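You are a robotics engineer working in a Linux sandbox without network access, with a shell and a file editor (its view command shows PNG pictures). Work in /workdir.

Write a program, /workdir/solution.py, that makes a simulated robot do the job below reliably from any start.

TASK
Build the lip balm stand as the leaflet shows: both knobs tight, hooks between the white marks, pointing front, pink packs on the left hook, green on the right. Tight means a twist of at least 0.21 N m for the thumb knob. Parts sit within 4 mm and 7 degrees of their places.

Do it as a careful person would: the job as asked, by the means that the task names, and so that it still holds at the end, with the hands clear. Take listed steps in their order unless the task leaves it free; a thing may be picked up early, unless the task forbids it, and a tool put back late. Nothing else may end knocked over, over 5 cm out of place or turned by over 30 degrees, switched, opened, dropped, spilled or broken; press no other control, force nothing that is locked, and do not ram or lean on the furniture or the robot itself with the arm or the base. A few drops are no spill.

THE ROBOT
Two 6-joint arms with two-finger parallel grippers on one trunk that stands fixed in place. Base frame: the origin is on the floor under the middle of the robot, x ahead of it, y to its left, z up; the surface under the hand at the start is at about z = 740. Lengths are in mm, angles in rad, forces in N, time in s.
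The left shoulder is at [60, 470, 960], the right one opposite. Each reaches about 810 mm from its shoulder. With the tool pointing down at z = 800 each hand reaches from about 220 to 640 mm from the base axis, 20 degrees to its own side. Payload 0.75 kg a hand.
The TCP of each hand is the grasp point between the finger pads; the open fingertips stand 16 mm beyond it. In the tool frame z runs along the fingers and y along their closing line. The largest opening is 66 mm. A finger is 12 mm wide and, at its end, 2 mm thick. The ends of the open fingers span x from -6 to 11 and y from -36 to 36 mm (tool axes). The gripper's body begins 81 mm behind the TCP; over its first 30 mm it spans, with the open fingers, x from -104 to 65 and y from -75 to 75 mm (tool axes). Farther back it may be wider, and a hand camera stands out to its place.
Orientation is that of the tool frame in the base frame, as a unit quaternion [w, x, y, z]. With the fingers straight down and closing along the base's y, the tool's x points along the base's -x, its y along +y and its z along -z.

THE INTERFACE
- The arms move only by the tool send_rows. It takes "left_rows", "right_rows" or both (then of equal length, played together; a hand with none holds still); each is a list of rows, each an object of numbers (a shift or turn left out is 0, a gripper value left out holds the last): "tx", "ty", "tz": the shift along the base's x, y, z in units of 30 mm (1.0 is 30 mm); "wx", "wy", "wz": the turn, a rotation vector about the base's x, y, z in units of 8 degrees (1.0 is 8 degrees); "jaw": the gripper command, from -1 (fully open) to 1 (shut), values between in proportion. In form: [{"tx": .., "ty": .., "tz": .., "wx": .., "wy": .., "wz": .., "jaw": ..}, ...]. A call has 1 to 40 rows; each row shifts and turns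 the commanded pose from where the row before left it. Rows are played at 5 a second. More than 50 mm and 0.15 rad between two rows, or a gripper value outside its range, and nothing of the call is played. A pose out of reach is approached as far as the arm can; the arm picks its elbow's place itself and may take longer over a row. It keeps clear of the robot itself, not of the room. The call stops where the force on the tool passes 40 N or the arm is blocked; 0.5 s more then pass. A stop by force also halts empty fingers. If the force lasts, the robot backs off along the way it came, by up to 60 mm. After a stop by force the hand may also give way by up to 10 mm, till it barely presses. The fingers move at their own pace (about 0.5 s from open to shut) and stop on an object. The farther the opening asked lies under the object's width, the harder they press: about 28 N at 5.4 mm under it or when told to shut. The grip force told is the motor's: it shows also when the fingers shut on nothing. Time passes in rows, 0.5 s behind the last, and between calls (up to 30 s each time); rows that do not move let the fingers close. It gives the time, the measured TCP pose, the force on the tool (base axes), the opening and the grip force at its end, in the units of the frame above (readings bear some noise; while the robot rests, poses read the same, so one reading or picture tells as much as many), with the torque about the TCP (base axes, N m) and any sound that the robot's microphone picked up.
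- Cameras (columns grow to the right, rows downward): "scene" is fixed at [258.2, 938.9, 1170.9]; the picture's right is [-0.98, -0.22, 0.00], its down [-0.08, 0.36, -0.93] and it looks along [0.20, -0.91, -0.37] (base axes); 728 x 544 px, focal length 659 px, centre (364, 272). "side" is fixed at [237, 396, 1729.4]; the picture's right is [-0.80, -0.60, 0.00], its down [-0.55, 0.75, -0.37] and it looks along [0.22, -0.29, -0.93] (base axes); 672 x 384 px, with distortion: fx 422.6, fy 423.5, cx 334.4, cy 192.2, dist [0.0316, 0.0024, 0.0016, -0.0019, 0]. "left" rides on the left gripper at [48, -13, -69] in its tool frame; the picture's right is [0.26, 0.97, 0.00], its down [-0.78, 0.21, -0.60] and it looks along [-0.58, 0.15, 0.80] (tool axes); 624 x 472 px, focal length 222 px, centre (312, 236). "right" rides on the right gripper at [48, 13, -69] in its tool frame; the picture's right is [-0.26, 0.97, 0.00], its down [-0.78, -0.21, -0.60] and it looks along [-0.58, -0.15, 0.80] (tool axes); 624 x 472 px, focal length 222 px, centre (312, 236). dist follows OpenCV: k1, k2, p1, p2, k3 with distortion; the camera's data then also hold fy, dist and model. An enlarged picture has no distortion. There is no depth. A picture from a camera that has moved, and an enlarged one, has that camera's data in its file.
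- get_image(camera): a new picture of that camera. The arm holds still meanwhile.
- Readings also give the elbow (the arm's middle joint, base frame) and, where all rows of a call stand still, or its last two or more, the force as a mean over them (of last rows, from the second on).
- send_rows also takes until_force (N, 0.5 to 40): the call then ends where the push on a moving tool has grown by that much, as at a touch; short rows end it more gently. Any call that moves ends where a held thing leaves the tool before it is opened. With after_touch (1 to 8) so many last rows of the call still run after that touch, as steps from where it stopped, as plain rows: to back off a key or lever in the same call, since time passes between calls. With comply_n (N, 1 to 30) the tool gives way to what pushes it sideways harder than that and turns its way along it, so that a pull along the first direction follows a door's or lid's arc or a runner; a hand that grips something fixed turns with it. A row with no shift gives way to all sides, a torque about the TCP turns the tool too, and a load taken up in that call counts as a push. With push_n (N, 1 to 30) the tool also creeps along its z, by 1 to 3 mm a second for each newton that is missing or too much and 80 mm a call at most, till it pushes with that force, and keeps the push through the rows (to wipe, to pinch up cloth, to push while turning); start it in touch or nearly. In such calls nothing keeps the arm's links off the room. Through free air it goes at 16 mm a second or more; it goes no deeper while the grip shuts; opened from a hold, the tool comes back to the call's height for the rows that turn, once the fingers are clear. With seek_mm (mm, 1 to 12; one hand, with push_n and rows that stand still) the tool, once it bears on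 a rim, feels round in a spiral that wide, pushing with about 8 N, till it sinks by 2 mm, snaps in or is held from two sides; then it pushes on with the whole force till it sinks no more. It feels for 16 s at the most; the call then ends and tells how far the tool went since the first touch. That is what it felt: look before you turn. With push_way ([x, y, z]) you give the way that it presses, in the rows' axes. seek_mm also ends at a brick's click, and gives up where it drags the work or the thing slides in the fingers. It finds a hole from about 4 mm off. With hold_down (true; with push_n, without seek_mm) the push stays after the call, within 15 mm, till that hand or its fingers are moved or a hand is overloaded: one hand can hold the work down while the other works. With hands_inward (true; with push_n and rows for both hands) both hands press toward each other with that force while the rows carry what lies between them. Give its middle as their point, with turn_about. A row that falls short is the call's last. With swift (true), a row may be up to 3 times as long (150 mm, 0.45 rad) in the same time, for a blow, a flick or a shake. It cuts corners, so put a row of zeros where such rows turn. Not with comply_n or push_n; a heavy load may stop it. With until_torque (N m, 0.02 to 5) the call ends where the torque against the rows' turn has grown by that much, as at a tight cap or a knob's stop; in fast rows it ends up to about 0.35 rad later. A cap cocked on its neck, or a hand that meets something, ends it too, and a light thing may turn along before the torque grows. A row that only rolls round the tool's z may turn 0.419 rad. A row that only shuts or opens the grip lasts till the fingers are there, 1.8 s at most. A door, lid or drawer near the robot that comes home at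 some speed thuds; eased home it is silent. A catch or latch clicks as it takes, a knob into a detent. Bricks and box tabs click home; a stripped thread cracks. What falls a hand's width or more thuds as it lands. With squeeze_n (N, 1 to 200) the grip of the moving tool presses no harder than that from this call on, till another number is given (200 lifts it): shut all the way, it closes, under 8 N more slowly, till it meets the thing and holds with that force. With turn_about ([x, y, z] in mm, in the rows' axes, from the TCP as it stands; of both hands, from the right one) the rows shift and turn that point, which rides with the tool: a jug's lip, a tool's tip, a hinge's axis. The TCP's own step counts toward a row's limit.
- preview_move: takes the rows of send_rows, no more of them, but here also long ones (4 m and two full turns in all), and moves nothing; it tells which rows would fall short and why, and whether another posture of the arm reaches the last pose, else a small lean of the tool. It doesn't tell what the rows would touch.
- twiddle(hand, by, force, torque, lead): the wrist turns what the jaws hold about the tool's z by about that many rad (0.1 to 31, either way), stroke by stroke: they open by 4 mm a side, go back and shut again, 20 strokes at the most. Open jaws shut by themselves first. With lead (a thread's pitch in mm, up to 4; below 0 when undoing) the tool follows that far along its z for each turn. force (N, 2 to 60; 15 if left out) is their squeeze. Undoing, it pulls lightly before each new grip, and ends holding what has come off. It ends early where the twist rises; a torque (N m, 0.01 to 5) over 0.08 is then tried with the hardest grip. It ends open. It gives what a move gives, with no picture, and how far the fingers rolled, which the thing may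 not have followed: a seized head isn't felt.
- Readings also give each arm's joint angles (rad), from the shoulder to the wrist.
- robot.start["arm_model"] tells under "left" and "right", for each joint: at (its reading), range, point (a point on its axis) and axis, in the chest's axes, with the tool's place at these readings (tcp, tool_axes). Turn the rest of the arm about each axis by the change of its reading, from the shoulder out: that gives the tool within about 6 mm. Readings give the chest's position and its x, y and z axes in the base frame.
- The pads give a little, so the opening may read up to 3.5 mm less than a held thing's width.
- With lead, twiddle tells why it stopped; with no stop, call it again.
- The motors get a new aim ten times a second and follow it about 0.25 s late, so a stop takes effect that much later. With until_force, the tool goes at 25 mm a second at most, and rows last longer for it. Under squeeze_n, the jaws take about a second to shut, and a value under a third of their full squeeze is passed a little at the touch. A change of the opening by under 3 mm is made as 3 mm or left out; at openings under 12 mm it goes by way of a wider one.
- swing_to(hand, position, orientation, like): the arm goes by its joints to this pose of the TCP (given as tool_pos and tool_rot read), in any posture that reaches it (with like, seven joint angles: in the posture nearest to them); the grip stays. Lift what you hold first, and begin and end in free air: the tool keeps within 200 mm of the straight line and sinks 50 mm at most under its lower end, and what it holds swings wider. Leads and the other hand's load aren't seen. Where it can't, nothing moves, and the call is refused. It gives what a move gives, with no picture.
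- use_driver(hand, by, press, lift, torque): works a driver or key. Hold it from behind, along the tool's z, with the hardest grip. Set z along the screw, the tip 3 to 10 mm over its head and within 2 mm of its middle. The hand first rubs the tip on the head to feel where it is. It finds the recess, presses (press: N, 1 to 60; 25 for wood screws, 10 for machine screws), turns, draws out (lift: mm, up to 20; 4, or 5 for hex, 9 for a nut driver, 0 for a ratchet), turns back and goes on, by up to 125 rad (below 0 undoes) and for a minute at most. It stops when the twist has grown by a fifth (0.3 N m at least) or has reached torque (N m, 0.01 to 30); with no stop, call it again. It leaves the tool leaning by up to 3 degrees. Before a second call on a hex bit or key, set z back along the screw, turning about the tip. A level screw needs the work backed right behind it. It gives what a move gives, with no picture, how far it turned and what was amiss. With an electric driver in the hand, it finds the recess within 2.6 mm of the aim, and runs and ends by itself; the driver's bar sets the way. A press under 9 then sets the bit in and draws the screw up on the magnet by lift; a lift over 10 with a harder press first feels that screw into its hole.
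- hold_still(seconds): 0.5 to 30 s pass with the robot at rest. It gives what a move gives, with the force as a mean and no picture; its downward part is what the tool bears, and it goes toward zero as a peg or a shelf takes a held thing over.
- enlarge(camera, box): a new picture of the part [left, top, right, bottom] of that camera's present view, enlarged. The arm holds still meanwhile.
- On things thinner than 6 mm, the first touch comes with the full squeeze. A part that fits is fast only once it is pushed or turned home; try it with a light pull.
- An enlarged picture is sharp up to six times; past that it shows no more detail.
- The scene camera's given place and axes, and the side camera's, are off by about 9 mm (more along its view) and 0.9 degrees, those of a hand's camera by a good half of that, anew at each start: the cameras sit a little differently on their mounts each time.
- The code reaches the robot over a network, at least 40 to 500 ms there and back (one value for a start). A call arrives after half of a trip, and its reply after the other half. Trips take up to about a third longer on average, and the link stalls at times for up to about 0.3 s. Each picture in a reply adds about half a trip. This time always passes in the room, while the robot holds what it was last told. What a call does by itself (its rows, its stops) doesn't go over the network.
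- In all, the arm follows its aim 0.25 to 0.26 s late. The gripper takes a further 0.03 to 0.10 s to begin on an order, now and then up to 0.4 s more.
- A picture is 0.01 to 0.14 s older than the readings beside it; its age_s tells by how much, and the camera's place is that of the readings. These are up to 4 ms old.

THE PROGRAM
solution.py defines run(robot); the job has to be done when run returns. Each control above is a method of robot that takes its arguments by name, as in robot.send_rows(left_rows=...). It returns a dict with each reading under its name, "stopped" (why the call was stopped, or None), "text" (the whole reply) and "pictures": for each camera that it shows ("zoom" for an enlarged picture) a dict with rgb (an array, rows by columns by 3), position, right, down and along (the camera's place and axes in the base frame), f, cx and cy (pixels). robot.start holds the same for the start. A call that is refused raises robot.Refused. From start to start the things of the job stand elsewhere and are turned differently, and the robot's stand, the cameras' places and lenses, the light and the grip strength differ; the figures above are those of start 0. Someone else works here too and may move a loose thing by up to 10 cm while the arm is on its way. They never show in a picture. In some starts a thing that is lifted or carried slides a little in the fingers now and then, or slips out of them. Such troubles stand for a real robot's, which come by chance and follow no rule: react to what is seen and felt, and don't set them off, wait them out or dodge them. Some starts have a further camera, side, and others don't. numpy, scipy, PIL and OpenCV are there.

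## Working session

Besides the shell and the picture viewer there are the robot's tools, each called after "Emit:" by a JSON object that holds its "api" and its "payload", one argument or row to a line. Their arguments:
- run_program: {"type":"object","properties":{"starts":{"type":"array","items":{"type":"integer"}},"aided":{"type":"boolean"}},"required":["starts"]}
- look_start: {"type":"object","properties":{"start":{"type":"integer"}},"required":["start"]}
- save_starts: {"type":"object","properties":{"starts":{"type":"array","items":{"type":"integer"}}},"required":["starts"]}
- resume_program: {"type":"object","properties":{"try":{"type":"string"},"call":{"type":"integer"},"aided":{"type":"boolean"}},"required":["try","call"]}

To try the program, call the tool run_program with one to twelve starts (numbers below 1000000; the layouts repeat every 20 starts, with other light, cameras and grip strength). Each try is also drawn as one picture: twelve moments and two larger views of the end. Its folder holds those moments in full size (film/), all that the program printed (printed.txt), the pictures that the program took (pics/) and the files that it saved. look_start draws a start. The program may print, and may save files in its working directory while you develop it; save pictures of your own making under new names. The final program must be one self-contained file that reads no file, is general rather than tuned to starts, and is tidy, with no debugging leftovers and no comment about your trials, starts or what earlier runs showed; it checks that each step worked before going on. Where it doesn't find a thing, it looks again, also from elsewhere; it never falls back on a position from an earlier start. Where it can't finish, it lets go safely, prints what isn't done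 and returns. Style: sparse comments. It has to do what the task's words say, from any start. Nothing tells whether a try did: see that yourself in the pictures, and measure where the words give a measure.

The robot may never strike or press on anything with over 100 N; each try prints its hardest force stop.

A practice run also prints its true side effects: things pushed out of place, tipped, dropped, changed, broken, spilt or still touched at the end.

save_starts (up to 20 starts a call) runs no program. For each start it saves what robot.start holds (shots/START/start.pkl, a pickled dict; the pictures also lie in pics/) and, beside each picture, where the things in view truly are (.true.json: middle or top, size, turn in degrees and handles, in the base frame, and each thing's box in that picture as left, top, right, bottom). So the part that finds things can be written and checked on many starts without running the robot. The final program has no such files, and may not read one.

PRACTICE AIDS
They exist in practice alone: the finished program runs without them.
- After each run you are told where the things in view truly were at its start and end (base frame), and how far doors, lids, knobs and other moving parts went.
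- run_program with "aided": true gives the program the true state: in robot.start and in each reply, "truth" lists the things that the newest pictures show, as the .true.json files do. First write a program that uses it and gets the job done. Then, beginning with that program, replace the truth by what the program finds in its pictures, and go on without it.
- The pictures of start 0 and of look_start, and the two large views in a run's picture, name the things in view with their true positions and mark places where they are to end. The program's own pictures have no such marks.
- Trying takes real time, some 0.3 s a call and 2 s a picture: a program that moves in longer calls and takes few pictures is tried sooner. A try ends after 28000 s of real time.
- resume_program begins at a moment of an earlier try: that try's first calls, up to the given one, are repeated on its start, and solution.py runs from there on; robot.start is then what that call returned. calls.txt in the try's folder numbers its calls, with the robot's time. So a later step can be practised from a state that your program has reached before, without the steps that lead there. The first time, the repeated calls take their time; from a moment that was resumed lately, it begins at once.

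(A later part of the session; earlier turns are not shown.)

```bash
cd /workdir; ls; wc -l src/*.py dev/*; df -h . | tail -1; cat src/a_base.py src/b_shape.py src/c_parts.py
```

```text
dev
pics
runs
shots
solution.py
src
start0
tmp
    190 src/a_base.py
    132 src/b_shape.py
    118 src/c_parts.py
    314 src/d_vision.py
    306 src/e_arm.py
    297 src/f_world.py
    339 src/g_plan.py
    187 src/h_find.py
    318 src/i_job.py
    181 src/j_main.py
      0 dev/G.json
      0 dev/__pycache__
     45 dev/arm.py
     73 dev/bundle.py
      7 dev/ed.py
      3 dev/ev.sh
     41 dev/feas.py
     52 dev/fing.py
    119 dev/fit.py
     50 dev/geo.py
     11 dev/grasps.py
     44 dev/kin.py
     10 dev/knobs.py
      3 dev/lg.sh
     81 dev/models.py
     23 dev/refit.py
    107 dev/run.py
      3 dev/seg.sh
    118 dev/shape.py
      7 dev/show.py
     12 dev/sinks.py
      2 dev/stock.sh
     65 dev/tools.py
   3258 total
/dev/vda        252G  3.7G   78G   5% /
"""Builds the lip balm stand: posts, cross bar, knobs, hooks and packs, in the leaflet's order.

One Kalman filter holds the arms' errors, the cameras' mounts and the parts' poses, and is fed by
matching the parts' edges in the pictures. One hand works while the other one watches.
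Lengths are in mm and angles in rad; a pose is a 4 x 4 matrix in the base frame.
"""
import itertools

import cv2
import numpy as np
from scipy.linalg import block_diag
from scipy.spatial import ConvexHull
from scipy.spatial.transform import Rotation

TABLE = 740.0
X, Y, Z = np.eye(3)
HANDS = ("left", "right")
DEG = np.pi / 180
NAMES = dict(foot="foot", block="parts block", knob="thumb knob", bar="cross bar", rack="pump rack", post="post",
             hook="hook", pink="pink pack", green="green pack")


class Trouble(Exception):
    """A step went wrong and has to be taken up afresh."""


class Missing(Trouble):
    def __init__(self, body, how="isn't where it should be"):
        super().__init__("the %s %s" % (NAMES[body.kind], how))
        self.body = body


# ---------------------------------------------------------------- geometry

def unit(v):
    v = np.asarray(v, float)
    return v / (np.linalg.norm(v, axis=-1, keepdims=True) + 1e-12)


def norm(v):
    return np.linalg.norm(v, axis=-1)


def skew(v):
    return np.array([[0, -v[2], v[1]], [v[2], 0, -v[0]], [-v[1], v[0], 0]])


def rotation(v):
    return cv2.Rodrigues(np.asarray(v, float))[0]


def turn_of(R):
    v = np.array([R[2, 1] - R[1, 2], R[0, 2] - R[2, 0], R[1, 0] - R[0, 1]]) / 2
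    return v if R.trace() > 2.9999 else cv2.Rodrigues(np.ascontiguousarray(R))[0][:, 0]


def frame(R=np.eye(3), p=(0, 0, 0)):
    M = np.eye(4)
    M[:3, :3], M[:3, 3] = R, p
    return M


def shift(*p):
    return frame(p=np.ravel(p))


def spin(v, about=(0, 0, 0)):
    R = rotation(v)
    return frame(R, about - R @ about)


def inverse(M):
    out = np.zeros_like(M)
    out[..., :3, :3] = np.swapaxes(M[..., :3, :3], -1, -2)
    out[..., :3, 3] = -(out[..., :3, :3] @ M[..., :3, 3:])[..., 0]
    out[..., 3, 3] = 1
    return out


def apply(M, P):
    P = np.asarray(P, float)
    return P @ np.swapaxes(M[..., :3, :3], -1, -2) + (M[..., None, :3, 3] if P.ndim > 1 else M[..., :3, 3])


def nudge(M, d):
    """M shifted by d[:3] and turned about its own origin by d[3:]."""
    return frame(rotation(d[3:]) @ M[:3, :3], M[:3, 3] + d[:3])


def gap(A, B):
    """The nudge that takes A to B."""
    return np.r_[B[:3, 3] - A[:3, 3], turn_of(B[:3, :3] @ A[:3, :3].T)]


def lever(r):
    """Carries a nudge over to a point that lies r further on."""
    A = np.eye(6)
    A[:3, 3:] = -skew(r)
    return A


def facing(z, y, p=(0, 0, 0)):
    z = unit(z)
    y = unit(y - z * (z @ y))
    return frame(np.c_[np.cross(y, z), y, z], p)


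def between(A, B, step, turn=0.1):
    """Poses along the straight way from A to B, A left out."""
    d = gap(A, B)
    n = int(max(norm(d[:3]) / step, norm(d[3:]) / turn)) + 1
    return [nudge(A, d * k / n) for k in range(1, n + 1)]


def wrap(a):
    return (a + np.pi) % (2 * np.pi) - np.pi


class Chain:
    """Kinematics of one arm. The wrist is always kept bent to the same side."""
    JOINTS = [0, 1, 3, 4, 5, 6]

    def __init__(self, start, hand):
        model = start["arm_model"][hand]
        chest = frame(np.array(start["chest axes"]).T, start["chest position"])
        self.at = np.array(model["at"])[self.JOINTS]
        self.points = apply(chest, np.array(model["point"])[self.JOINTS])
        self.axes = unit(np.array(model["axis"])[self.JOINTS] @ chest[:3, :3].T)
        self.home = chest @ frame(rotation(turn_of(np.array(model["tool_axes"]).T)), model["tcp"])
        self.least, self.most = (np.array(model["range"])[self.JOINTS] + [0.01, -0.01]).T
        self.least[[2, 4]] = 0.15, 0.1
        self.low, self.high = self.least + [0.05, 0.05, 0.27, 0.05, 0.15, 0.05], self.most - 0.05
        self.shoulder, self.elbow, self.wrist = self.points[[1, 2, 4]]
        self.offset = apply(inverse(self.home), self.wrist)
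        self.upper, self.fore = norm(self.elbow - self.shoulder), norm(self.wrist - self.elbow)
        self.skews = [skew(a) for a in self.axes]

    def links(self, Q, count=6):
        """How each link has moved from the model's own posture."""
        Q = np.asarray(Q, float)
        out = []
        for i, K in enumerate(self.skews[:count]):
            a = (Q[..., i] - self.at[i])[..., None, None]
            M = np.zeros(Q.shape[:-1] + (4, 4))
            M[..., :3, :3] = np.eye(3) + np.sin(a) * K + (1 - np.cos(a)) * (K @ K)
            M[..., :3, 3] = self.points[i] - M[..., :3, :3] @ self.points[i]
            M[..., 3, 3] = 1
            out.append(out[-1] @ M if out else M)
        return out

    def pose(self, Q):
        return self.links(Q)[5] @ self.home

    def jacobian(self, q):
        L = np.array(self.links(q))
        M = L[5] @ self.home
        axes = (L[:, :3, :3] @ self.axes[:, :, None])[..., 0]
        points = (L[:, :3, :3] @ self.points[:, :, None])[..., 0] + L[:, :3, 3]
        return M, np.vstack([np.cross(axes, M[:3, 3] - points).T, axes.T])

    def _planar(self, wrist):
        d = wrist - self.shoulder
        r, a, b = norm(d), self.upper, self.fore
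        lift = np.arcsin(d[..., 2] / r) + np.arccos(np.clip((a * a + r * r - b * b) / (2 * a * r), -1, 1))
        bend = np.arccos(np.clip((r * r - a * a - b * b) / (2 * a * b), -1, 1))
        return np.stack([np.arctan2(d[..., 1], d[..., 0]), -lift, bend], -1)

    def solve(self, M):
        """Joint angles for poses; they may lie outside the limits."""
        M = np.asarray(M)
        side = unit(np.cross(Z, self.wrist - self.shoulder))
        signs = np.sign([self.axes[0] @ Z, self.axes[1] @ side, self.axes[2] @ side])
        Q = np.zeros(M.shape[:-2] + (6,))
        Q[..., :3] = self.at[:3] + signs * (self._planar(apply(M, self.offset)) - self._planar(self.wrist))
        roll, pitch = self.axes[3], self.axes[4]
        basis, bent = np.c_[roll, pitch, np.cross(roll, pitch)], rotation(pitch * self.at[4])
        R = inverse(self.links(Q, 3)[2])[..., :3, :3] @ M[..., :3, :3] @ self.home[:3, :3].T @ bent
        R = basis.T @ R @ basis
        sense = np.sign(self.axes[5] @ bent @ roll)
        Q[..., 3] = wrap(self.at[3] + np.arctan2(R[..., 1, 0], -R[..., 2, 0]))
        Q[..., 4] = np.arccos(np.clip(R[..., 0, 0], -1, 1))
        Q[..., 5] = wrap(self.at[5] + sense * np.arctan2(R[..., 0, 1], R[..., 0, 2]))
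        return Q

    def slack(self, Q):
        """The least distance of any joint from the limits that plans keep to."""
        return np.minimum(Q - self.low, self.high - Q).min(-1)

    def follows(self, Q):
        return ((Q > self.least) & (Q < self.most)).all() and np.abs(np.diff(Q, axis=0)).max() < 0.5
from a_base import *

# ---------------------------------------------------------------- outlines

CREASE, ROUND, PRINT = 0, 1, 2


class Shape:
    """A rigid thing: edges to match, convex solids that hide them and blocks to keep clear of."""

    def __init__(self, tone=None):
        self.tone, self.edges, self.solids, self.blocks, self.groups, self.piece = tone, [], [], [], 0, 0

    def edge(self, a, b, n1, n2, kind=CREASE, bevel=0.0, weight=1.0, polarity=1, join=False):
        """A crease lies between faces n1 and n2; a printed line lies on n1 with n2 pointing outward."""
        self.groups += not join
        self.edges.append(np.r_[a, b, n1, n2, kind, bevel, weight, polarity, self.groups, self.piece])

    def loop(self, points, normal, rim=True, bevel=0.0, weight=1.0, polarity=1):
        """A closed outline, anticlockwise about normal."""
        points, normal = np.asarray(points, float), np.asarray(normal, float)
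        for i, (a, b) in enumerate(zip(points, np.roll(points, -1, 0))):
            out = unit(np.cross(b - a, normal))
            inset = bevel * (out + normal)
            join = norm(b - a) < 6 and i % max(1, len(points) // 6) > 0
            self.edge(a - inset, b - inset, normal, out, CREASE if rim else PRINT, bevel, weight, polarity, join)

    def hull(self, points):
        self.solids.append(np.unique(ConvexHull(np.asarray(points, float)).equations.round(4), axis=0))

    def block(self, low, high, pose=np.eye(4)):
        low, high = np.array(low, float), np.array(high, float)
        self.blocks.append((pose @ shift((low + high) / 2), (high - low) / 2))

    def box(self, low, high, bevel=0.0, skip=(), weight=1.0, base=1.0, block=True):
        """skip names the faces (1, 2, 3 for x, y, z, with sign) whose edges don't show."""
        low, high, eye = np.array(low, float), np.array(high, float), np.eye(3)
        self.piece += 1
        for k, si, sj in itertools.product(range(3), (-1, 1), (-1, 1)):
            i, j = (k + 1) % 3, (k + 2) % 3
            faces = (si * (i + 1), sj * (j + 1))
            if weight and not set(faces) & set(skip):
                a, b = low + bevel, high - bevel
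                a[i] = b[i] = b[i] if si > 0 else a[i]
                a[j] = b[j] = b[j] if sj > 0 else a[j]
                self.edge(a, b, si * eye[i], sj * eye[j], CREASE, bevel, weight * (base if -3 in faces else 1))
        self.solids.append(np.r_[np.c_[eye, bevel / 2 - high], np.c_[-eye, low + bevel / 2]])
        if block:
            self.block(low, high)

    def rod(self, a, b, radius, ends=(1, 1), bevel=0.0, weight=1.0, sides=24):
        a, b = np.array(a, float), np.array(b, float)
        pose = facing(b - a, Y if abs(unit(b - a)[0]) > 0.9 else X, a)
        axis, length = pose[:3, 2], norm(b - a)
        self.piece += 1
        for side in (-1, 1):
            self.edge(a + bevel * axis, b - bevel * axis, 0 * X, side * X, ROUND, radius, weight)
        for end, z, sense in zip(ends, (0, length), (-1, 1)):
            if end:
                rim = apply(pose, circle(radius, sides) + z * Z)[::sense]
                self.loop(rim, sense * axis, True, bevel, weight * end)
        normals = unit(circle(1, 12)) @ pose[:3, :3].T
        caps = [np.r_[axis, bevel / 2 - axis @ b], np.r_[-axis, bevel / 2 + axis @ a]]
        self.solids.append(np.r_[np.c_[normals, bevel * 0.4 - radius * 0.95 - normals @ a], caps])
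        self.block([-radius, -radius, 0], [radius, radius, length], pose)

    def finish(self):
        self.edges = np.reshape(self.edges, (-1, 18))
        balls = []
        for pose, half in self.blocks:
            r = max(half.min() * 1.15, 2.5)
            steps = [np.linspace(r - h, h - r, int(h / max(0.8 * r, 6)) + 2) if h > 1.3 * r else [0] for h in half]
            balls += [np.r_[apply(pose, p), r] for p in itertools.product(*steps)]
        self.balls = np.array(balls)
        self.corners = np.concatenate([apply(pose, CUBE * half) for pose, half in self.blocks])
        self.middle = (self.corners.min(0) + self.corners.max(0)) / 2
        return self

    def lines(self, eye):
        """The edges as seen from eye: their ends, outward directions, visibility and polarity."""
        E = self.edges
        a, b, n1, n2, kind, bevel = E[:, 0:3], E[:, 3:6], E[:, 6:9], E[:, 9:12], E[:, 12], E[:, 13:14]
        along, view = unit(b - a), eye - (a + b) / 2
        view -= along * (view * along).sum(1)[:, None]
        distance = norm(view)[:, None] + 1e-9
        view /= distance
        f1, f2 = (n1 * view).sum(1), (n2 * view).sum(1)
        curved, printed = kind == ROUND, kind == PRINT
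        out = np.cross(along, view)
        sense = (out * np.where(printed[:, None], n2, n1 + n2)).sum(1)
        out *= np.where(curved, n2[:, 0], np.where(sense >= 0, 1, -1))[:, None]
        outline = curved | ((f1 > 0) != (f2 > 0)) & ~printed
        visible = curved | np.where(printed, f1 > 0.1, (f1 > 0) | (f2 > 0))
        offset = bevel * np.where(outline[:, None], out + view * bevel / distance, unit(n1 + n2))
        return a + offset, b + offset, out, visible, E[:, 15] * (outline | printed)


CUBE = np.array(list(itertools.product((-1, 1), repeat=3)), float)


def circle(radius, sides=24):
    a = np.arange(sides) * 2 * np.pi / sides
    return radius * (1 + (np.pi / sides) ** 2 / 3) * np.c_[np.cos(a), np.sin(a), 0 * a]


def oblong(x, y, corner=0.0):
    """A rectangle of these half sizes with rounded corners."""
    points = []
    for k, (sx, sy) in enumerate([(1, 1), (-1, 1), (-1, -1), (1, -1)]):
        for a in np.linspace(k, k + 1, 4 if corner else 1) * np.pi / 2:
            points.append([sx * (x - corner) + corner * np.cos(a), sy * (y - corner) + corner * np.sin(a), 0])
    return np.array(points)


def carried(solids, M):
    back = inverse(M)
    return [planes @ back for planes in solids]


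def hidden(points, eye, solids, margin=0.0):
    """Which points can't be seen from eye for the solids; the camera's own housing doesn't count."""
    if not len(solids) or not len(points):
        return np.zeros(len(points), bool)
    planes = np.concatenate(solids)
    starts = np.cumsum([0] + [len(s) for s in solids[:-1]])
    rays = eye - points
    slope = rays @ planes[:, :3].T
    slope[np.abs(slope) < 1e-9] = 1e-9
    t = (margin - points @ planes[:, :3].T - planes[:, 3]) / slope
    enter = np.maximum.reduceat(np.where(slope < 0, t, 0), starts, 1)
    leave = np.minimum.reduceat(np.where(slope > 0, t, 1), starts, 1)
    return (np.minimum(leave, 1 - 20 / norm(rays)[:, None]) - np.maximum(enter, 0)).max(1) * norm(rays) > 0.6
from b_shape import *

# ---------------------------------------------------------------- the parts

# In the foot's frame the front is -y and the left is -x.
SOCKET_X, STAND_Y, FLOOR_Z, SHOULDER_Z, BAR_Z, HOOK_X = 98.0, 30.0, 12.0, 202.3, 222.55, 42.0
ROD_ROOT, ROD_KNEE, ROD_TIP = np.array([[0, -6.3, -10.1], [0, -78.4, -5.8], [0, -89.7, -0.2]])
HOLE = np.array([0, 0, 102.1])
PACKS = ("pink", "green")


def foot_shape():
    s = Shape("dark")
    s.box([-116, -75, 0], [116, 75, 10], 3.4, base=0.3)
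    for x in (-SOCKET_X, SOCKET_X):
        s.box([x - 12.64, STAND_Y - 12.64, 10], [x + 12.64, STAND_Y + 12.64, 48], 1.5, skip=(-3,))
        s.loop(oblong(8.17, 8.17) + [x, STAND_Y, 48], Z, rim=False)
    return s.finish()


def bar_shape():
    s = Shape("dark")
    s.box([-88.1, -2.95, 0.2], [88.1, 2.95, 20], 0.5, skip=(1, -1))
    for x in (-SOCKET_X, SOCKET_X):
        s.rod([x, 0, 0], [x, 0, 20], 10.36)
        s.loop(circle(4.45, 16) + [x, 0, 20], Z, rim=False)
        s.loop(circle(4.45, 16)[::-1] + [x, 0, 0], -Z, rim=False)
    s.piece += 1
    for mark, side in itertools.product((-57, -27, 27, 57), (-1, 1)):
        x = mark + side * 1.29
        s.edge([x, -2.35, 20], [x, 2.35, 20], Z, side * X, PRINT, polarity=-1)
        for y in (-1, 1):
            s.edge([x, y * 2.95, 1.2], [x, y * 2.95, 19], y * Y, side * X, PRINT, polarity=-1)
    return s.finish()


def post_shape():
    s = Shape()
    s.box([-8, -8, 0], [8, 8, 190.3], 1.42)
    s.rod(190.3 * Z, 224 * Z, 3.72, (0, 1), 0.5, sides=12)
    return s.finish()


def knob_shape():
    s = Shape("red")
    s.rod(6 * Z, 17 * Z, 15.6, (1, 0))
    s.rod(17 * Z, 21 * Z, 15, (0, 1), 0.6)
    s.rod(0 * Z, 6 * Z, 9.1, (1, 0))
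    return s.finish()


def block_shape():
    s = Shape("wood")
    s.box([-75, -150, 0], [75, 150, 16], 1, base=0.3)
    s.box([-70, 117, 16], [70, 123, 55.9], 0.8, skip=(-3,), weight=0.5)
    return s.finish()


def rack_shape():
    s = Shape("wood")
    s.box([-115, -32, 0], [115, 32, 11], 1, base=0.3, block=False)
    s.box([-104.7, -20.8, 70.7], [104.7, 20.8, 90], 1, block=False)
    s.block([-115, -32, 0], [115, 32, 90])
    for x in (-75, 0, 75):
        s.box([x - 16, -16, 90], [x + 16, 16, 133], weight=0)
        s.box([x - 7, -29, 118], [x + 7, -16, 133], weight=0)
    return s.finish()


def hook_shape():
    s = Shape()
    s.box([-12, -6.3, 0], [12, 6.3, 2.9], 0.5)
    s.box([-12, -6.3, -19], [12, -3.3, 0], 0.4, skip=(3,))
    s.box([-12, 3.3, -15.8], [12, 6.3, 0], 0.4, skip=(3,))
    s.rod(ROD_ROOT, ROD_KNEE, 2.3, (0, 0), sides=12)
    s.rod(ROD_KNEE, ROD_TIP, 2.3, (0, 1), sides=12)
    return s.finish()


def pack_shape(tone):
    s, upright = Shape(tone), spin(X * np.pi / 2)
    card, hole = apply(upright, oblong(26, 57.5, 3)) + 57.5 * Z, apply(upright, oblong(6.12, 6.27, 3.54)) + HOLE
    for y in (-1, 1):
        s.loop(card[::-y] + y * 0.9 * Y, y * Y)
        s.loop(hole[::y] + y * 0.9 * Y, y * Y)
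    for x0, x1, z0, z1 in [(-25, 25, 1, 94.5), (-25, 25, 107.5, 114.5), (-25, -6.5, 80, 114), (6.5, 25, 80, 114)]:
        s.box([x0, -0.8, z0], [x1, 0.8, z1], weight=0, block=False)
    s.block([-26, -1, 0], [26, 1, 115])
    s.box([-12, -9.5, 15], [12, 9.5, 75], weight=0)
    return s.finish()


def finger_shape(side):
    """One finger with its tip's inner edge at y = 0."""
    s = Shape("dark")
    P = np.array([[8.6, 0, 16], [-1.3, 0, 16], [-1.3, 1.5, 16], [8.6, 1.5, 16],
                  [18.7, 4.9, -35], [-18.8, 4.7, -35], [-18.8, 23.5, -35], [18.7, 24.3, -35]]) * [1, side, 1]
    faces = unit(np.cross(np.roll(P[:4], -1, 0) - P[:4], P[4:] - P[:4]))
    faces *= np.sign((faces * (P[:4] - P.mean(0))).sum(1))[:, None]
    for i in range(4):
        s.edge(P[i], P[(i + 1) % 4], Z, faces[i])
        s.edge(P[i], P[i] + 0.8 * (P[i + 4] - P[i]), faces[i - 1], faces[i])
    s.hull(P)
    root = [[x, y * side, z] for x, z in [(28, -42), (29, -54), (-26, -56), (-20, -78), (21, -78)] for y in (6, 28)]
    s.hull(np.r_[P[4:], root])
    s.block([-6, -1, -35], [6, 1, 16])
    return s.finish()


def rod_point(depth):
    """The middle of a hook's rod at this distance before the bar."""
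    line = np.array([ROD_ROOT, ROD_KNEE, ROD_TIP])
    return np.array([0, -depth, np.interp(depth, -line[:, 1], line[:, 2])])


SHAPES = dict(foot=foot_shape(), bar=bar_shape(), post=post_shape(), knob=knob_shape(), block=block_shape(),
              rack=rack_shape(), hook=hook_shape(), pink=pack_shape("pink"), green=pack_shape("green"),
              fingera=finger_shape(-1), fingerb=finger_shape(1))wc: dev/__pycache__: Is a directory
```

```bash
cd /workdir; cat src/d_vision.py src/h_find.py
```

```text
from c_parts import *

# ---------------------------------------------------------------- what is believed

class Belief:
    """The state of the Kalman filter."""

    def __init__(self):
        self.x, self.P = np.zeros(0), np.zeros((0, 0))

    def grow(self, count):
        n = len(self.x)
        self.x, self.P = np.pad(self.x, (0, count)), np.pad(self.P, (0, count))
        return slice(n, n + count)

    def reset(self, part, covariance):
        self.x[part] = self.P[part] = self.P[:, part] = 0
        self.P[part, part] = covariance

    def fade(self, part, kept, sigmas):
        self.x[part] *= kept
        self.P[part] *= kept
        self.P[:, part] *= kept
        self.P[part, part] += np.diag(sigmas ** 2 * (1 - kept ** 2))


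class Body:
    """A thing or a camera whose pose is known, up to a nudge, in its parent's frame."""

    def __init__(self, belief, kind=None):
        self.belief, self.kind, self.shape = belief, kind, SHAPES.get(kind)
        self.part, self.parent, self.local, self.sigmas, self.pivot = belief.grow(6), None, None, None, None

    def place(self, parent, local, sigmas, pivot=(0, 0, 0)):
        """Sets the pose anew; sigmas are in the parent's axes, about the body's point pivot."""
        self.parent, self.local, self.sigmas, self.pivot = parent, local, np.array(sigmas), pivot
        self.belief.reset(self.part, 0)
        self.loosen(sigmas)

    def loosen(self, sigmas):
        A = lever(-self.local[:3, :3] @ self.pivot)
        self.belief.P[self.part, self.part] += A @ np.diag(np.square(sigmas)) @ A.T

    def tie(self, camera):
        """Makes a place on the table that has been read off a picture share the errors of that camera."""
        (C, J), P = camera.state(self.belief.x), self.belief.P
        ray = self.local[:3, 3] - C[:3, 3]
        A = lever(ray) @ J
        A[:3], A[3:5] = A[:3] - np.outer(ray / ray[2], A[2]), 0
        P[self.part] += A @ P
        P[:, self.part] += P @ A.T

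    def state(self, x):
        """The pose and its derivative by the state."""
        above, J = self.parent.state(x) if self.parent else (np.eye(4), np.zeros((6, len(x))))
        M = above @ nudge(self.local, x[self.part])
        J = lever(M[:3, 3] - above[:3, 3]) @ J
        J[:, self.part] += np.kron(np.eye(2), above[:3, :3])
        return M, J

    @property
    def seat(self):
        return nudge(self.local, self.belief.x[self.part])

    @property
    def pose(self):
        return self.parent.pose @ self.seat if self.parent else self.seat


class Camera(Body):
    def __init__(self, belief, start, name, arm=None):
        super().__init__(belief)
        data, self.name = start["pictures"][name], name
        pose = frame(rotation(turn_of(np.c_[data["right"], data["down"], data["along"]])), data["position"])
        if arm:
            self.place(arm, inverse(arm.pose) @ pose, [4.5] * 3 + [0.006] * 3)
        else:
            self.place(None, pose, [8, 12, 8] + [0.012] * 3)
        self.lens = Lens(self, data["f"], np.array([data["cx"], data["cy"]]) - 0.5, np.array(data["rgb"].shape[1::-1]))


# ---------------------------------------------------------------- matching outlines in pictures

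TONES = {"dark": unit([1, 1, 1]), "red": unit([-2, 1, 1]), "pink": unit([-1, 1.3, -0.3]),
         "green": unit([1.3, -1, -0.3]), "wood": unit([-1, 0, 1])}


class Lens:
    """How a camera maps points to pixels."""

    def __init__(self, camera, f, centre, size):
        self.camera, self.f, self.centre, self.size = camera, f, centre, size

    def pixel(self, points):
        return points[..., :2] / np.maximum(points[..., 2:], 1e-3) * self.f + self.centre

    def inside(self, points, border=3):
        x = self.pixel(points)
        return (points[..., 2] > 15) & (x > border).all(-1) & (x < self.size - 1 - border).all(-1)

    def framing(self, points, margin):
        """The box that holds these points and margin mm round them, and the lens of its enlargement."""
        points = apply(inverse(self.camera.pose), points)
        x, scale = self.pixel(points), self.f / max(points[:, 2].mean(), 30)
        low, high = (np.clip(v, 0, self.size) for v in (x.min(0) - margin * scale, x.max(0) + margin * scale))
        share = min(1, max(*((high - low) / self.size), 1 / 6, 0.15 * scale))
        half = share * self.size / 2
        low = np.clip((low + high) / 2 - half, 0, self.size - 2 * half)
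        return np.r_[low, low + 2 * half].round(), Lens(self.camera, self.f / share, (self.centre - low) / share, self.size)


class Picture(Lens):
    def __init__(self, data, camera):
        self.rgb = data["rgb"]
        super().__init__(camera, data["f"], np.array([data["cx"], data["cy"]]) - 0.5, np.array(self.rgb.shape[1::-1]))
        self.log = np.log(cv2.GaussianBlur(self.rgb.astype(np.float32), (0, 0), 0.7) + 14)
        grey = self.log.mean(2)
        self.grain = float(np.median(np.abs(grey[:, 2:] - grey[:, :-2]))) + 1e-3
        self.maps = {}

    def edge_maps(self, tone, reach):
        if (tone, reach) not in self.maps:
            shrink = 1 if reach < 4 else 2 if reach < 12 else 3
            image = cv2.resize(self.log, None, fx=1 / shrink, fy=1 / shrink, interpolation=cv2.INTER_AREA)
            self.maps[tone, reach] = edge_maps(image, tone, round(reach / shrink), 2 * self.grain / shrink), shrink
        return self.maps[tone, reach]

    def crossings(self, marks, reach, tone):
        """Places and strengths of the edges that cross each mark's normal within reach pixels."""
        steps, normal = np.arange(-reach - 1, reach + 2), marks.normal
        line = marks.pixel[:, None] + steps[:, None] * normal[:, None]
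        total = 0
        for side in (-2.4, -1.2, 0, 1.2, 2.4):
            at = (line + side * normal[:, None, ::-1] * [-1, 1]).astype(np.float32)
            total = total + cv2.remap(self.log, at, None, cv2.INTER_LINEAR, borderMode=cv2.BORDER_REPLICATE)
        slope = (total[:, 2:] - total[:, :-2]) / 5
        size = norm(slope)
        if tone:
            signed, known = slope @ TONES[tone] * marks.polarity[:, None], marks.polarity[:, None] != 0
            if tone == "dark":
                size = np.where(known & (signed <= 0), 0, size)
            else:
                size = np.where(known, np.maximum(signed, 0) * 1.5, size * 0.6)
        a, b, c = size[:, :-2], size[:, 1:-1], size[:, 2:]
        peak = (b > a) & (b >= c) & (b > 1.6 * self.grain + 0.008)
        place = steps[2:-2] + np.clip(0.5 * (a - c) / np.minimum(a - 2 * b + c, -1e-6), -0.5, 0.5)
        # The logarithm draws an edge toward its dark side.
        place = place + (0.5 * (slope ** 3).sum(2) / ((slope ** 2).sum(2) + 1e-6))[:, 1:-1]
        return place, peak * b / (b + 0.06 + 3 * self.grain)


def edge_maps(image, tone, reach, noise, mask=1):
    """For 16 directions: how clear an edge that faces that way lies within reach pixels."""
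    image = cv2.GaussianBlur(image, (0, 0), 0.6)
    gx, gy = cv2.Sobel(image, -1, 1, 0, scale=0.25), cv2.Sobel(image, -1, 0, 1, scale=0.25)
    if tone:
        mix = (TONES[tone] * (1 if tone == "dark" else 2)).astype(np.float32)
        gx, gy = gx @ mix, gy @ mix
    else:
        best = np.argmax(gx * gx + gy * gy, 2)[..., None]
        gx, gy = (np.take_along_axis(g, best, 2)[..., 0] * 1.6 for g in (gx, gy))
    size = np.hypot(gx, gy) + 1e-9
    clear = np.maximum(size - noise, 0) * mask
    clear /= clear + (0.2 if tone == "dark" else 0.08)
    r, maps = max(1, reach), []
    disc = cv2.getStructuringElement(cv2.MORPH_ELLIPSE, (2 * r + 1, 2 * r + 1))
    for a in np.arange(16 if tone else 8, dtype=np.float32) * np.pi / 8:
        match = (gx * np.cos(a) + gy * np.sin(a)) / size
        near = clear * np.clip(((match if tone else np.abs(match)) - 0.88) / 0.08, 0, 1)
        near = cv2.blur(cv2.dilate(near, disc), (r | 1, r | 1))
        maps.append(near - 0.6 * cv2.blur(near, (8 * r + 9, 8 * r + 9)))
    return np.array(maps if tone else maps + maps)


class Marks:
    """Evenly spread points on the edges of a body that a picture shows, for a state x + basis @ z."""

    def __init__(self, picture, body, solids, x, basis, most=300):
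        (C, Jc), (M, Jm) = picture.camera.state(x), body.state(x)
        shape, view = body.shape, inverse(C) @ M
        eye = inverse(view)[:3, 3]
        a, b, out, visible, polarity = shape.lines(eye)
        shown = np.flatnonzero(visible)
        counts = np.maximum(2, (norm(b - a)[shown] / 0.5).astype(int))
        edge, count = np.repeat(shown, counts), np.repeat(counts, counts)
        share = (np.arange(len(edge)) - np.repeat(np.cumsum(counts) - counts, counts) + 0.5) / count
        points = a[edge] + (b - a)[edge] * share[:, None]
        seen = apply(view, points)
        run = picture.pixel(apply(view, points + (b - a)[edge] / count[:, None])) - picture.pixel(seen)
        length = np.cumsum(np.r_[0, norm(run) * picture.inside(seen)])
        self.step = max(5, length[-1] / most)
        k = np.flatnonzero(np.diff(np.floor(length / self.step + 0.5)))
        k = k[~hidden(points[k], eye, shape.solids, -0.05)]
        k = k[~hidden(apply(M, points[k]), C[:3, 3], solids, 0.3)]
        self.picture, self.body, self.edge, self.share = picture, body, edge[k], share[k]
        self.points, self.pixel = points[k], picture.pixel(seen[k])
        self.normal = unit(run[k, ::-1] * [-1, 1])
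        outward = picture.pixel(apply(view, self.points + 0.2 * out[self.edge])) - self.pixel
        self.normal *= np.where((outward * self.normal).sum(1) >= 0, 1, -1)[:, None]
        self.polarity, self.weight = polarity[self.edge], shape.edges[self.edge, 14]
        J = (Jm - lever(M[:3, 3] - C[:3, 3]) @ Jc) @ basis
        arms = self.points @ M[:3, :3].T
        motion = C[:3, :3].T @ (J[:3] + np.cross(J[3:].T, arms[:, None]).transpose(0, 2, 1))
        self.scale = picture.f / seen[k, 2]
        self.flow = (motion[:, :2] - (seen[k, :2] / seen[k, 2:])[..., None] * motion[:, 2:]) * self.scale[:, None, None]
        self.across = np.einsum("ni,nik->nk", self.normal, self.flow)
        self.sigma = np.hypot(0.35, 0.12 * self.scale)
        group, self.piece = shape.edges[self.edge, 16:].astype(int).T
        fellows = np.bincount(group)[group]
        # The marks on one edge share its errors, so a long edge tells little more than a short one.
        self.credit = self.weight * np.minimum(0.7, (0.9 + fellows * self.step / 500) / fellows)
        self.vote = np.sqrt(self.credit * self.weight)


class Match:
    """Fits bodies' outlines to pictures. pairs holds (picture, body); cover(body, x) gives what may hide it."""

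    def __init__(self, belief, pairs, cover):
        self.belief, self.pairs, self.cover, rows = belief, pairs, cover, []
        for picture, body in pairs:
            (C, Jc), (M, Jm) = picture.camera.state(belief.x), body.state(belief.x)
            rows.append((Jm - lever(M[:3, 3] - C[:3, 3]) @ Jc) * np.repeat([1, 100], 3)[:, None])
        J = np.concatenate(rows)
        spread, ways = np.linalg.eigh(J @ belief.P @ J.T)
        self.basis = belief.P @ J.T @ ways[:, spread > 1e-6] / np.sqrt(spread[spread > 1e-6])
        self.z, self.quality, self.count, self.marks = np.zeros(self.basis.shape[1]), 0.0, 0, []

    def sample(self, z):
        x = self.belief.x + self.basis @ z
        marks = [Marks(picture, body, self.cover(body, x), x, self.basis) for picture, body in self.pairs]
        return [m for m in marks if len(m.edge)]

    def search(self, marks, keep, reach):
        """Tries a grid along the ways in which the outline is free to move most."""
        across, votes = np.concatenate([m.across for m in marks]), np.concatenate([m.vote for m in marks])
        spread, ways = np.linalg.eigh((across.T * votes) @ across / votes.sum())
        sigmas, ways = np.sqrt(np.maximum(spread[::-1], 1e-12)), ways[:, ::-1][:, :5]
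        if sigmas[0] * reach < 4:
            return [self.z], max(2.0, sigmas[0] * reach)
        for radius in (2, 3, 4, 6, 8, 11, 15, 20, 28, 40, 56, 80):
            counts = (reach * sigmas[:5] / (0.9 * radius) + 0.35).astype(int)
            if np.prod(2.0 * counts + 1) <= 30000:
                break
        grid = np.stack(np.meshgrid(*[np.arange(-c, c + 1) for c in counts]), -1).reshape(-1, len(counts))
        grid = grid * 0.9 * radius / sigmas[:5]
        grid = grid[norm(grid) <= reach * 1.07].astype(np.float32)
        score, total = 0, 0
        for m in marks:
            k = np.searchsorted(np.cumsum(m.vote), np.arange(0, m.vote.sum() - 1e-6, votes.sum() / min(110, 2 * len(votes))))
            maps, shrink = m.picture.edge_maps(m.body.shape.tone, radius)
            at = (m.pixel[k, :, None] + 0.5).astype(np.float32) + (m.flow[k] @ ways).astype(np.float32) @ grid.T
            u, v = (np.clip(at[:, i] / shrink, 0, maps.shape[2 - i] - 1).astype(np.int32) for i in (0, 1))
            way = np.round(np.arctan2(*m.normal[k].T[::-1]) * 8 / np.pi).astype(int) + 8 * (m.polarity[k] < 0)
            value, free = maps[way[:, None] % 16, v, u], m.polarity[k] == 0
            if m.body.shape.tone:
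                value[free] = 0.5 * np.maximum(value[free], maps[(way[free, None] + 8) % 16, v[free], u[free]])
            score, total = score + value.sum(0), total + len(k)
        score, found = score / total - 0.004 * norm(grid) ** 2, []
        while len(found) < keep and score.max() > -5:
            found.append(grid[score.argmax()])
            score[norm((grid - found[-1]) * sigmas[:5]) < 2 * radius] = -9
        return [ways @ g for g in found], 1.3 * radius + norm(sigmas[5:])

    def settle(self, z, radius, rounds):
        """Draws the outline to the nearest clear edges, from radius pixels down to a fraction of one."""
        for left in range(rounds, 0, -1):
            marks = self.sample(z)
            if sum(len(m.edge) for m in marks) < 8:
                return None
            found = [m.picture.crossings(m, int(2 * radius + 4), m.body.shape.tone) for m in marks]
            places, strengths = (np.concatenate(f) for f in zip(*found))
            across, sigma, credit, votes = (np.concatenate([getattr(m, name) for m in marks])
                                            for name in ("across", "sigma", "credit", "vote"))
            step, rows = np.zeros_like(z), np.arange(len(places))
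            for width in np.geomspace(max(radius, 0.6), max(0.5, radius / 4) if left > 1 else 0.4, 7):
                off = (places - (across @ step)[:, None]) / np.hypot(1.3 * sigma, width)[:, None]
                likely = strengths * np.exp(-0.5 * off * off)
                pick = likely.argmax(1)
                likely, place, strength = likely[rows, pick], places[rows, pick], strengths[rows, pick]
                w = credit * likely / (likely + 0.12) * np.minimum(1, 0.25 + strength) / (sigma ** 2 + 0.09 * width ** 2)
                information = (across.T * w) @ across + np.eye(len(z))
                step = np.linalg.solve(information, across.T @ (w * place) - z)
            z, radius = z + step, max(1.0, radius / 3)
        miss = place - across @ step
        hits = np.exp(-0.5 * miss ** 2 / (1.7 * sigma ** 2 + 0.25)) * np.minimum(1, 2.5 * strength)
        cuts = np.cumsum([len(m.edge) for m in marks])[:-1]
        for m, *found in zip(marks, *(np.split(v, cuts) for v in (hits, miss, w))):
            m.hits, m.miss, m.trust = found
            m.pixel = m.pixel + m.flow @ step
        pieces = np.concatenate([m.piece + 100 * k for k, m in enumerate(marks)])
        shares = np.bincount(pieces, votes) + 1e-9
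        quality = np.exp(np.average(np.log(np.bincount(pieces, votes * hits) / shares + 0.08), weights=shares)) - 0.08
        return dict(z=z, spread=np.linalg.inv(information), quality=quality, marks=marks, count=len(hits))

    def run(self, keep=4, reach=3.2):
        marks = self.sample(self.z)
        self.count = expected = sum(len(m.edge) for m in marks)
        if expected < 8 or not len(self.z):
            return self
        starts, radius = self.search(marks, keep, reach)
        tries = [t for t in (self.settle(z, radius, 2 if radius < 5 else 3) for z in starts) if t]
        if tries:
            scores = np.array([t["quality"] * min(1, t["count"] / expected / 0.7) ** 0.5 - 0.003 * t["z"] @ t["z"] for t in tries])
            best, odds = tries[scores.argmax()], np.exp((scores - scores.max()) / 0.025)
            vars(self).update(self.settle(best["z"], 1.5, 1) or best)
            rivals = np.array([t["z"] - best["z"] for t in tries])
            self.spread = self.spread + (rivals.T * odds) @ rivals / odds.sum()
        return self

    def accept(self):
        sizes, ways = np.linalg.eigh(self.spread)
        basis = self.basis @ ways
        self.belief.x += self.basis @ self.z
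        self.belief.P += (basis * (np.minimum(sizes, 1.5) - 1)) @ basis.T
from g_plan import *

# ---------------------------------------------------------------- finding things

CELL, WINDOW = 1.5, 180
TILES = [np.array([x, y, TABLE]) for x, ys in ((450, (270, -130)), (360, (330, 70, 480, -200)), (570, (400, 150, -100, -330))) for y in ys]
FLAT, FALLEN = np.array([5, 5, 0.1, 0.001, 0.001, 0.05]), np.array([5, 5, 5, 0.1, 0.1, 0.08])
ON_RAIL, IN_SLOT = np.array([3, 0.5, 0.5, 0.03, 0.01, 0.02]), np.array([1.5, 1.5, 1, 0.05, 0.02, 0.02])


def silhouette(shape, rest, count=90):
    """Points of the outline as seen from above, with the direction (0 to 15) in which each edge faces."""
    found = []
    for lean in circle(140, 4) + [30, 40, 400]:
        eye = apply(inverse(rest), lean)
        a, b, out, visible, polarity = shape.lines(eye)
        along, out = (b - a) @ rest[:3, :3].T, out @ rest[:3, :3].T
        lengths = np.sqrt(norm(along)) * shape.edges[:, 14] * visible * (polarity != 0) * (np.abs(unit(along)[:, 2]) < 0.5)
        at = np.interp(np.linspace(0.01, lengths.sum() - 0.01, count // 4), np.r_[0, np.cumsum(lengths)], np.arange(len(a) + 1))
        k, share = at.astype(int), at[:, None] % 1
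        points = a[k] + (b - a)[k] * share
        normal = np.cross(along[k], Z)
        normal *= np.sign((normal * out[k]).sum(1) * polarity[k])[:, None]
        shown = ~hidden(points, eye, shape.solids, -0.05)
        found.append(np.c_[apply(rest, points), np.arctan2(normal[:, 1], normal[:, 0]) * 8 / np.pi][shown])
    return np.concatenate(found)


class Plot:
    """A picture laid out flat on the table round a centre, less what is known to be there."""

    def __init__(self, world, picture, centre):
        self.picture, self.centre, self.maps, x = picture, centre, {}, world.belief.x
        camera = picture.camera.pose
        grid = np.mgrid[0:picture.size[1]:6, 0:picture.size[0]:6][::-1].transpose(1, 2, 0) + 2.5
        rays = np.dstack([(grid - picture.centre) / picture.f, np.ones(grid.shape[:2])]) @ camera[:3, :3].T
        ground = camera[:3, 3] + rays * (camera[2, 3] - TABLE) / np.maximum(-rays[..., 2:], 0.05)
        arms = [solid for arm in world.arms for solid in arm.solids(x)]
        covered = hidden(ground.reshape(-1, 3), camera[:3, 3], arms, 2).reshape(grid.shape[:2])
        self.open = cv2.resize(1 - covered.astype(np.float32), tuple(picture.size))
        for body in world.things:
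            for pixel in Marks(picture, body, world.cover(body, x), x, np.zeros((len(x), 0)), 2000).pixel:
                cv2.circle(self.open, tuple(map(int, pixel.round())), 4, 0, -1)

    def layers(self, tone, height, reach):
        """The maps of edges at this height, and last that of the tone."""
        if (tone, height, reach) not in self.maps:
            steps, picture = np.arange(-WINDOW, WINDOW) * CELL, self.picture
            points = self.centre + np.dstack([*np.meshgrid(steps, steps), np.full((len(steps),) * 2, height)])
            at = picture.pixel(apply(inverse(picture.camera.pose), points)).astype(np.float32)
            flat = cv2.remap(picture.log, at, None, cv2.INTER_LINEAR, borderMode=cv2.BORDER_REPLICATE)
            mask = cv2.remap(self.open, at, None, cv2.INTER_LINEAR)
            tinge = (np.median(picture.log[::4, ::4], (0, 1)) - flat) @ TONES.get(tone, 0 * X) / (1.2 if tone == "dark" else 0.4)
            tinge = np.clip(tinge, 0, 1).astype(np.float32)
            tinge = (tinge - 0.8 * cv2.blur(tinge, (10 * reach ** 2 + 1,) * 2)) * mask
            maps = np.r_[edge_maps(flat, tone, reach, 2 * picture.grain, mask), [tinge]]
            self.maps[tone, height, reach] = np.pad(maps[:, ::2, ::2], ((0, 0), (60, 60), (60, 60)))
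        return self.maps[tone, height, reach]

    def guesses(self, shape, rest, count):
        """The likeliest poses of the shape, resting in this way, with their scores."""
        marks, scores = silhouette(shape, rest), []
        inner = apply(rest, shape.balls[np.linspace(0, len(shape.balls) - 1, 25).astype(int), :3])
        marks, reach = np.r_[marks, np.c_[inner, np.full(25, np.nan)]], 4 if np.ptp(marks[:, :2], axis=0).min() > 55 else 2
        turns = np.linspace(0, 2 * np.pi, 16 + int(2 * norm(marks[:, :2]).max() / reach), endpoint=False)
        for turn in turns:
            cells, total = (apply(spin(turn * Z), marks[:, :3])[:, :2] / CELL / 2 + 60).round().astype(int), 0
            ways = np.nan_to_num((marks[:, 3] + turn * 8 / np.pi).round() % 16, nan=16).astype(int)
            for (u, v), height, way in zip(cells, 6 * (marks[:, 2] / 6).round(), ways):
                total = total + self.layers(shape.tone, height, reach)[way, v:v + WINDOW, u:u + WINDOW]
            scores.append(total / len(marks))
        best, turns, found = np.max(scores, 0), turns[np.argmax(scores, 0)], []
        for _ in range(count):
            v, u = np.unravel_index(best.argmax(), best.shape)
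            place = shift(self.centre + CELL * np.array([2 * u - WINDOW, 2 * v - WINDOW, 0]))
            found.append((best[v, u], place @ spin(turns[v, u] * Z) @ rest))
            best[max(0, v - 4):v + 5, max(0, u - 4):u + 5] = -1
        return found


class Finder:
    def __init__(self, world):
        self.world, self.eyes = world, []

    def rate(self, picture, body, pose, sigmas):
        """How well the body fits near this pose, its pose then, and the match."""
        belief = self.world.belief
        body.place(None, pose, sigmas, body.shape.middle)
        body.tie(picture.camera)
        match = Match(belief, [(picture, body)], self.world.cover).run(2)
        x = belief.x + match.basis @ match.z
        pose, corners = body.state(x)[0], apply(inverse(picture.camera.state(x)[0]) @ body.state(x)[0], body.shape.balls[:, :3])
        shown = picture.inside(corners) & ~hidden(apply(pose, body.shape.balls[:, :3]), picture.camera.pose[:3, 3], self.world.cover(body, x))
        others = [(ALOFT @ thing.pose @ M, half) for thing in self.world.things if thing.parent not in self.world.members(body)
                  for M, half in thing.shape.blocks]
        free = block_gap(moved_balls(ALOFT @ pose, body.shape.balls * [1, 1, 1, 0]), others) > -1
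        return match.quality * (match.count >= 12 and free) * min(1, shown.mean() / 0.7), pose, match

    def spot(self, plot, body, fallen):
        """Looks for a lost body in the plot, and once more closely at what might be it."""
        world, camera, sigmas = self.world, plot.picture.camera, FALLEN if fallen else FLAT
        guesses = [guess for rest in RESTS[body.kind][:None if fallen else 1] for guess in plot.guesses(body.shape, rest, 6)]
        rated = []
        for score, pose in sorted(guesses, key=lambda guess: -guess[0])[:8]:
            for turn in (0, np.pi)[:(score > 0.06) * (1 + (body.kind in ("foot", "block")))]:
                rated.append(self.rate(plot.picture, body, spin(turn * Z, apply(pose, body.shape.middle)) @ pose, sigmas)[:2])
        rated = [entry for entry in sorted(rated, key=lambda entry: -entry[0])[:5] if entry[0] > 0.3]
        while rated:
            middles = np.array([apply(pose, body.shape.middle) for _, pose in rated])
            near, picture = norm(middles - middles[0]) < 45, world.snap(camera, apply(rated[0][1], body.shape.corners), 35)
            quality, pose, _ = max((self.rate(picture, body, pose, sigmas) for (_, pose), k in zip(rated, near) if k), key=lambda r: r[0])
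            if quality > 0.55:
                self.rate(picture, body, pose, sigmas)[2].accept()
                world.admit(body)
                return True
            rated = [entry for entry, k in zip(rated, near) if not k]
        return False

    def scan(self, centre, kinds, fallen):
        """Looks down on the table round centre for lost things of these kinds."""
        world, points = self.world, centre + CUBE * [150, 150, 0]
        arm = world.nearest(centre)
        views = world.viewpoints(arm, points, self.eyes[-12:], 1, steep=(1.05, 1.55))
        if not len(views):
            return
        world.travel(arm, views[0], 66)
        picture, plot, failed = world.snap(arm.camera, points, 100), None, []
        self.eyes.append(arm.camera.pose[:3, 3])
        for body in world.all("foot", "block"):
            world.fit(picture, body)
        for body in sorted(world.lost, key=lambda body: list(NAMES).index(body.kind)):
            if body.kind in kinds and body.kind not in failed and (body.shape.tone or len(world.all("rack", "foot", "block", "bar")) > 3 or fallen):
                plot = plot or Plot(world, picture, centre)
                if self.spot(plot, body, fallen and body.kind not in ("rack", "foot", "block")):
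                    plot = None
                else:
                    failed.append(body.kind)
        world.furnish()

    def probe(self, body, parent, local, sigmas, pivot=0 * Z):
        """Looks whether a lost body is at this seat."""
        world = self.world
        body.place(parent, local, sigmas, pivot)
        world.admit(body)
        try:
            world.survey(body, parent, outline(body), tolerance(3, 3, 6, 6), world.nearest(body.pose[:3, 3]), 2)
        except Missing:
            world.forget(body)
        return body in world.things

    def search_block(self, block):
        """Looks for lost hooks on the block's rail and for lost packs in its slots."""
        world = self.world
        seats = [(shift(x, 120, 56), ON_RAIL, ["hook"]) for x in (-HOOK_X, HOOK_X)]
        seats += [(shift(x, y, 3.5), IN_SLOT, PACKS[::1 if (x < 0) == (y < -90) else -1]) for y in (-122, -57) for x in (-HOOK_X, HOOK_X)]
        for seat, sigmas, kinds in seats:
            for kind in kinds:
                vacant = not any(thing.parent is block and norm(gap(thing.seat, seat)) < 20 for thing in world.things)
                for body in [body for body in world.lost if body.kind == kind and vacant][:1]:
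                    self.probe(body, block, seat, sigmas)

    def acquaint(self):
        """Lets every camera see the foot and the block, so that they agree where things are."""
        world = self.world
        for body in world.all("block") + world.all("foot"):
            for arm in world.arms:
                for posture in world.viewpoints(arm, outline(body), [arm.camera.pose[:3, 3]], 1, steep=(0.7, 1.2)):
                    world.travel(arm, posture)
                    world.look(arm.camera, [body], outline(body))
            world.look(world.scene, [body], outline(body))

    def take_stock(self, near=None):
        """Finds all that is lost, beginning near where it was last believed to be."""
        world, searched = self.world, False
        tiles = TILES if near is None else [near * [1, 1, 0] + TABLE * Z] * 2 + sorted(TILES, key=lambda t: norm(t - near))
        for turn, centre in enumerate(tiles * 2):
            if not searched and len(world.all("rack", "foot", "block")) == 3:
                if near is None:
                    self.acquaint()
                self.search_block(world.all("block")[0])
                searched = True
            if not world.lost:
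                return
            kinds = [kind for kind in NAMES if searched or kind not in ("hook", *PACKS)]
            self.scan(centre, kinds, near is not None or turn >= len(tiles))
        if world.lost:
            raise Trouble("the %s can't be found" % NAMES[world.lost[0].kind])
```

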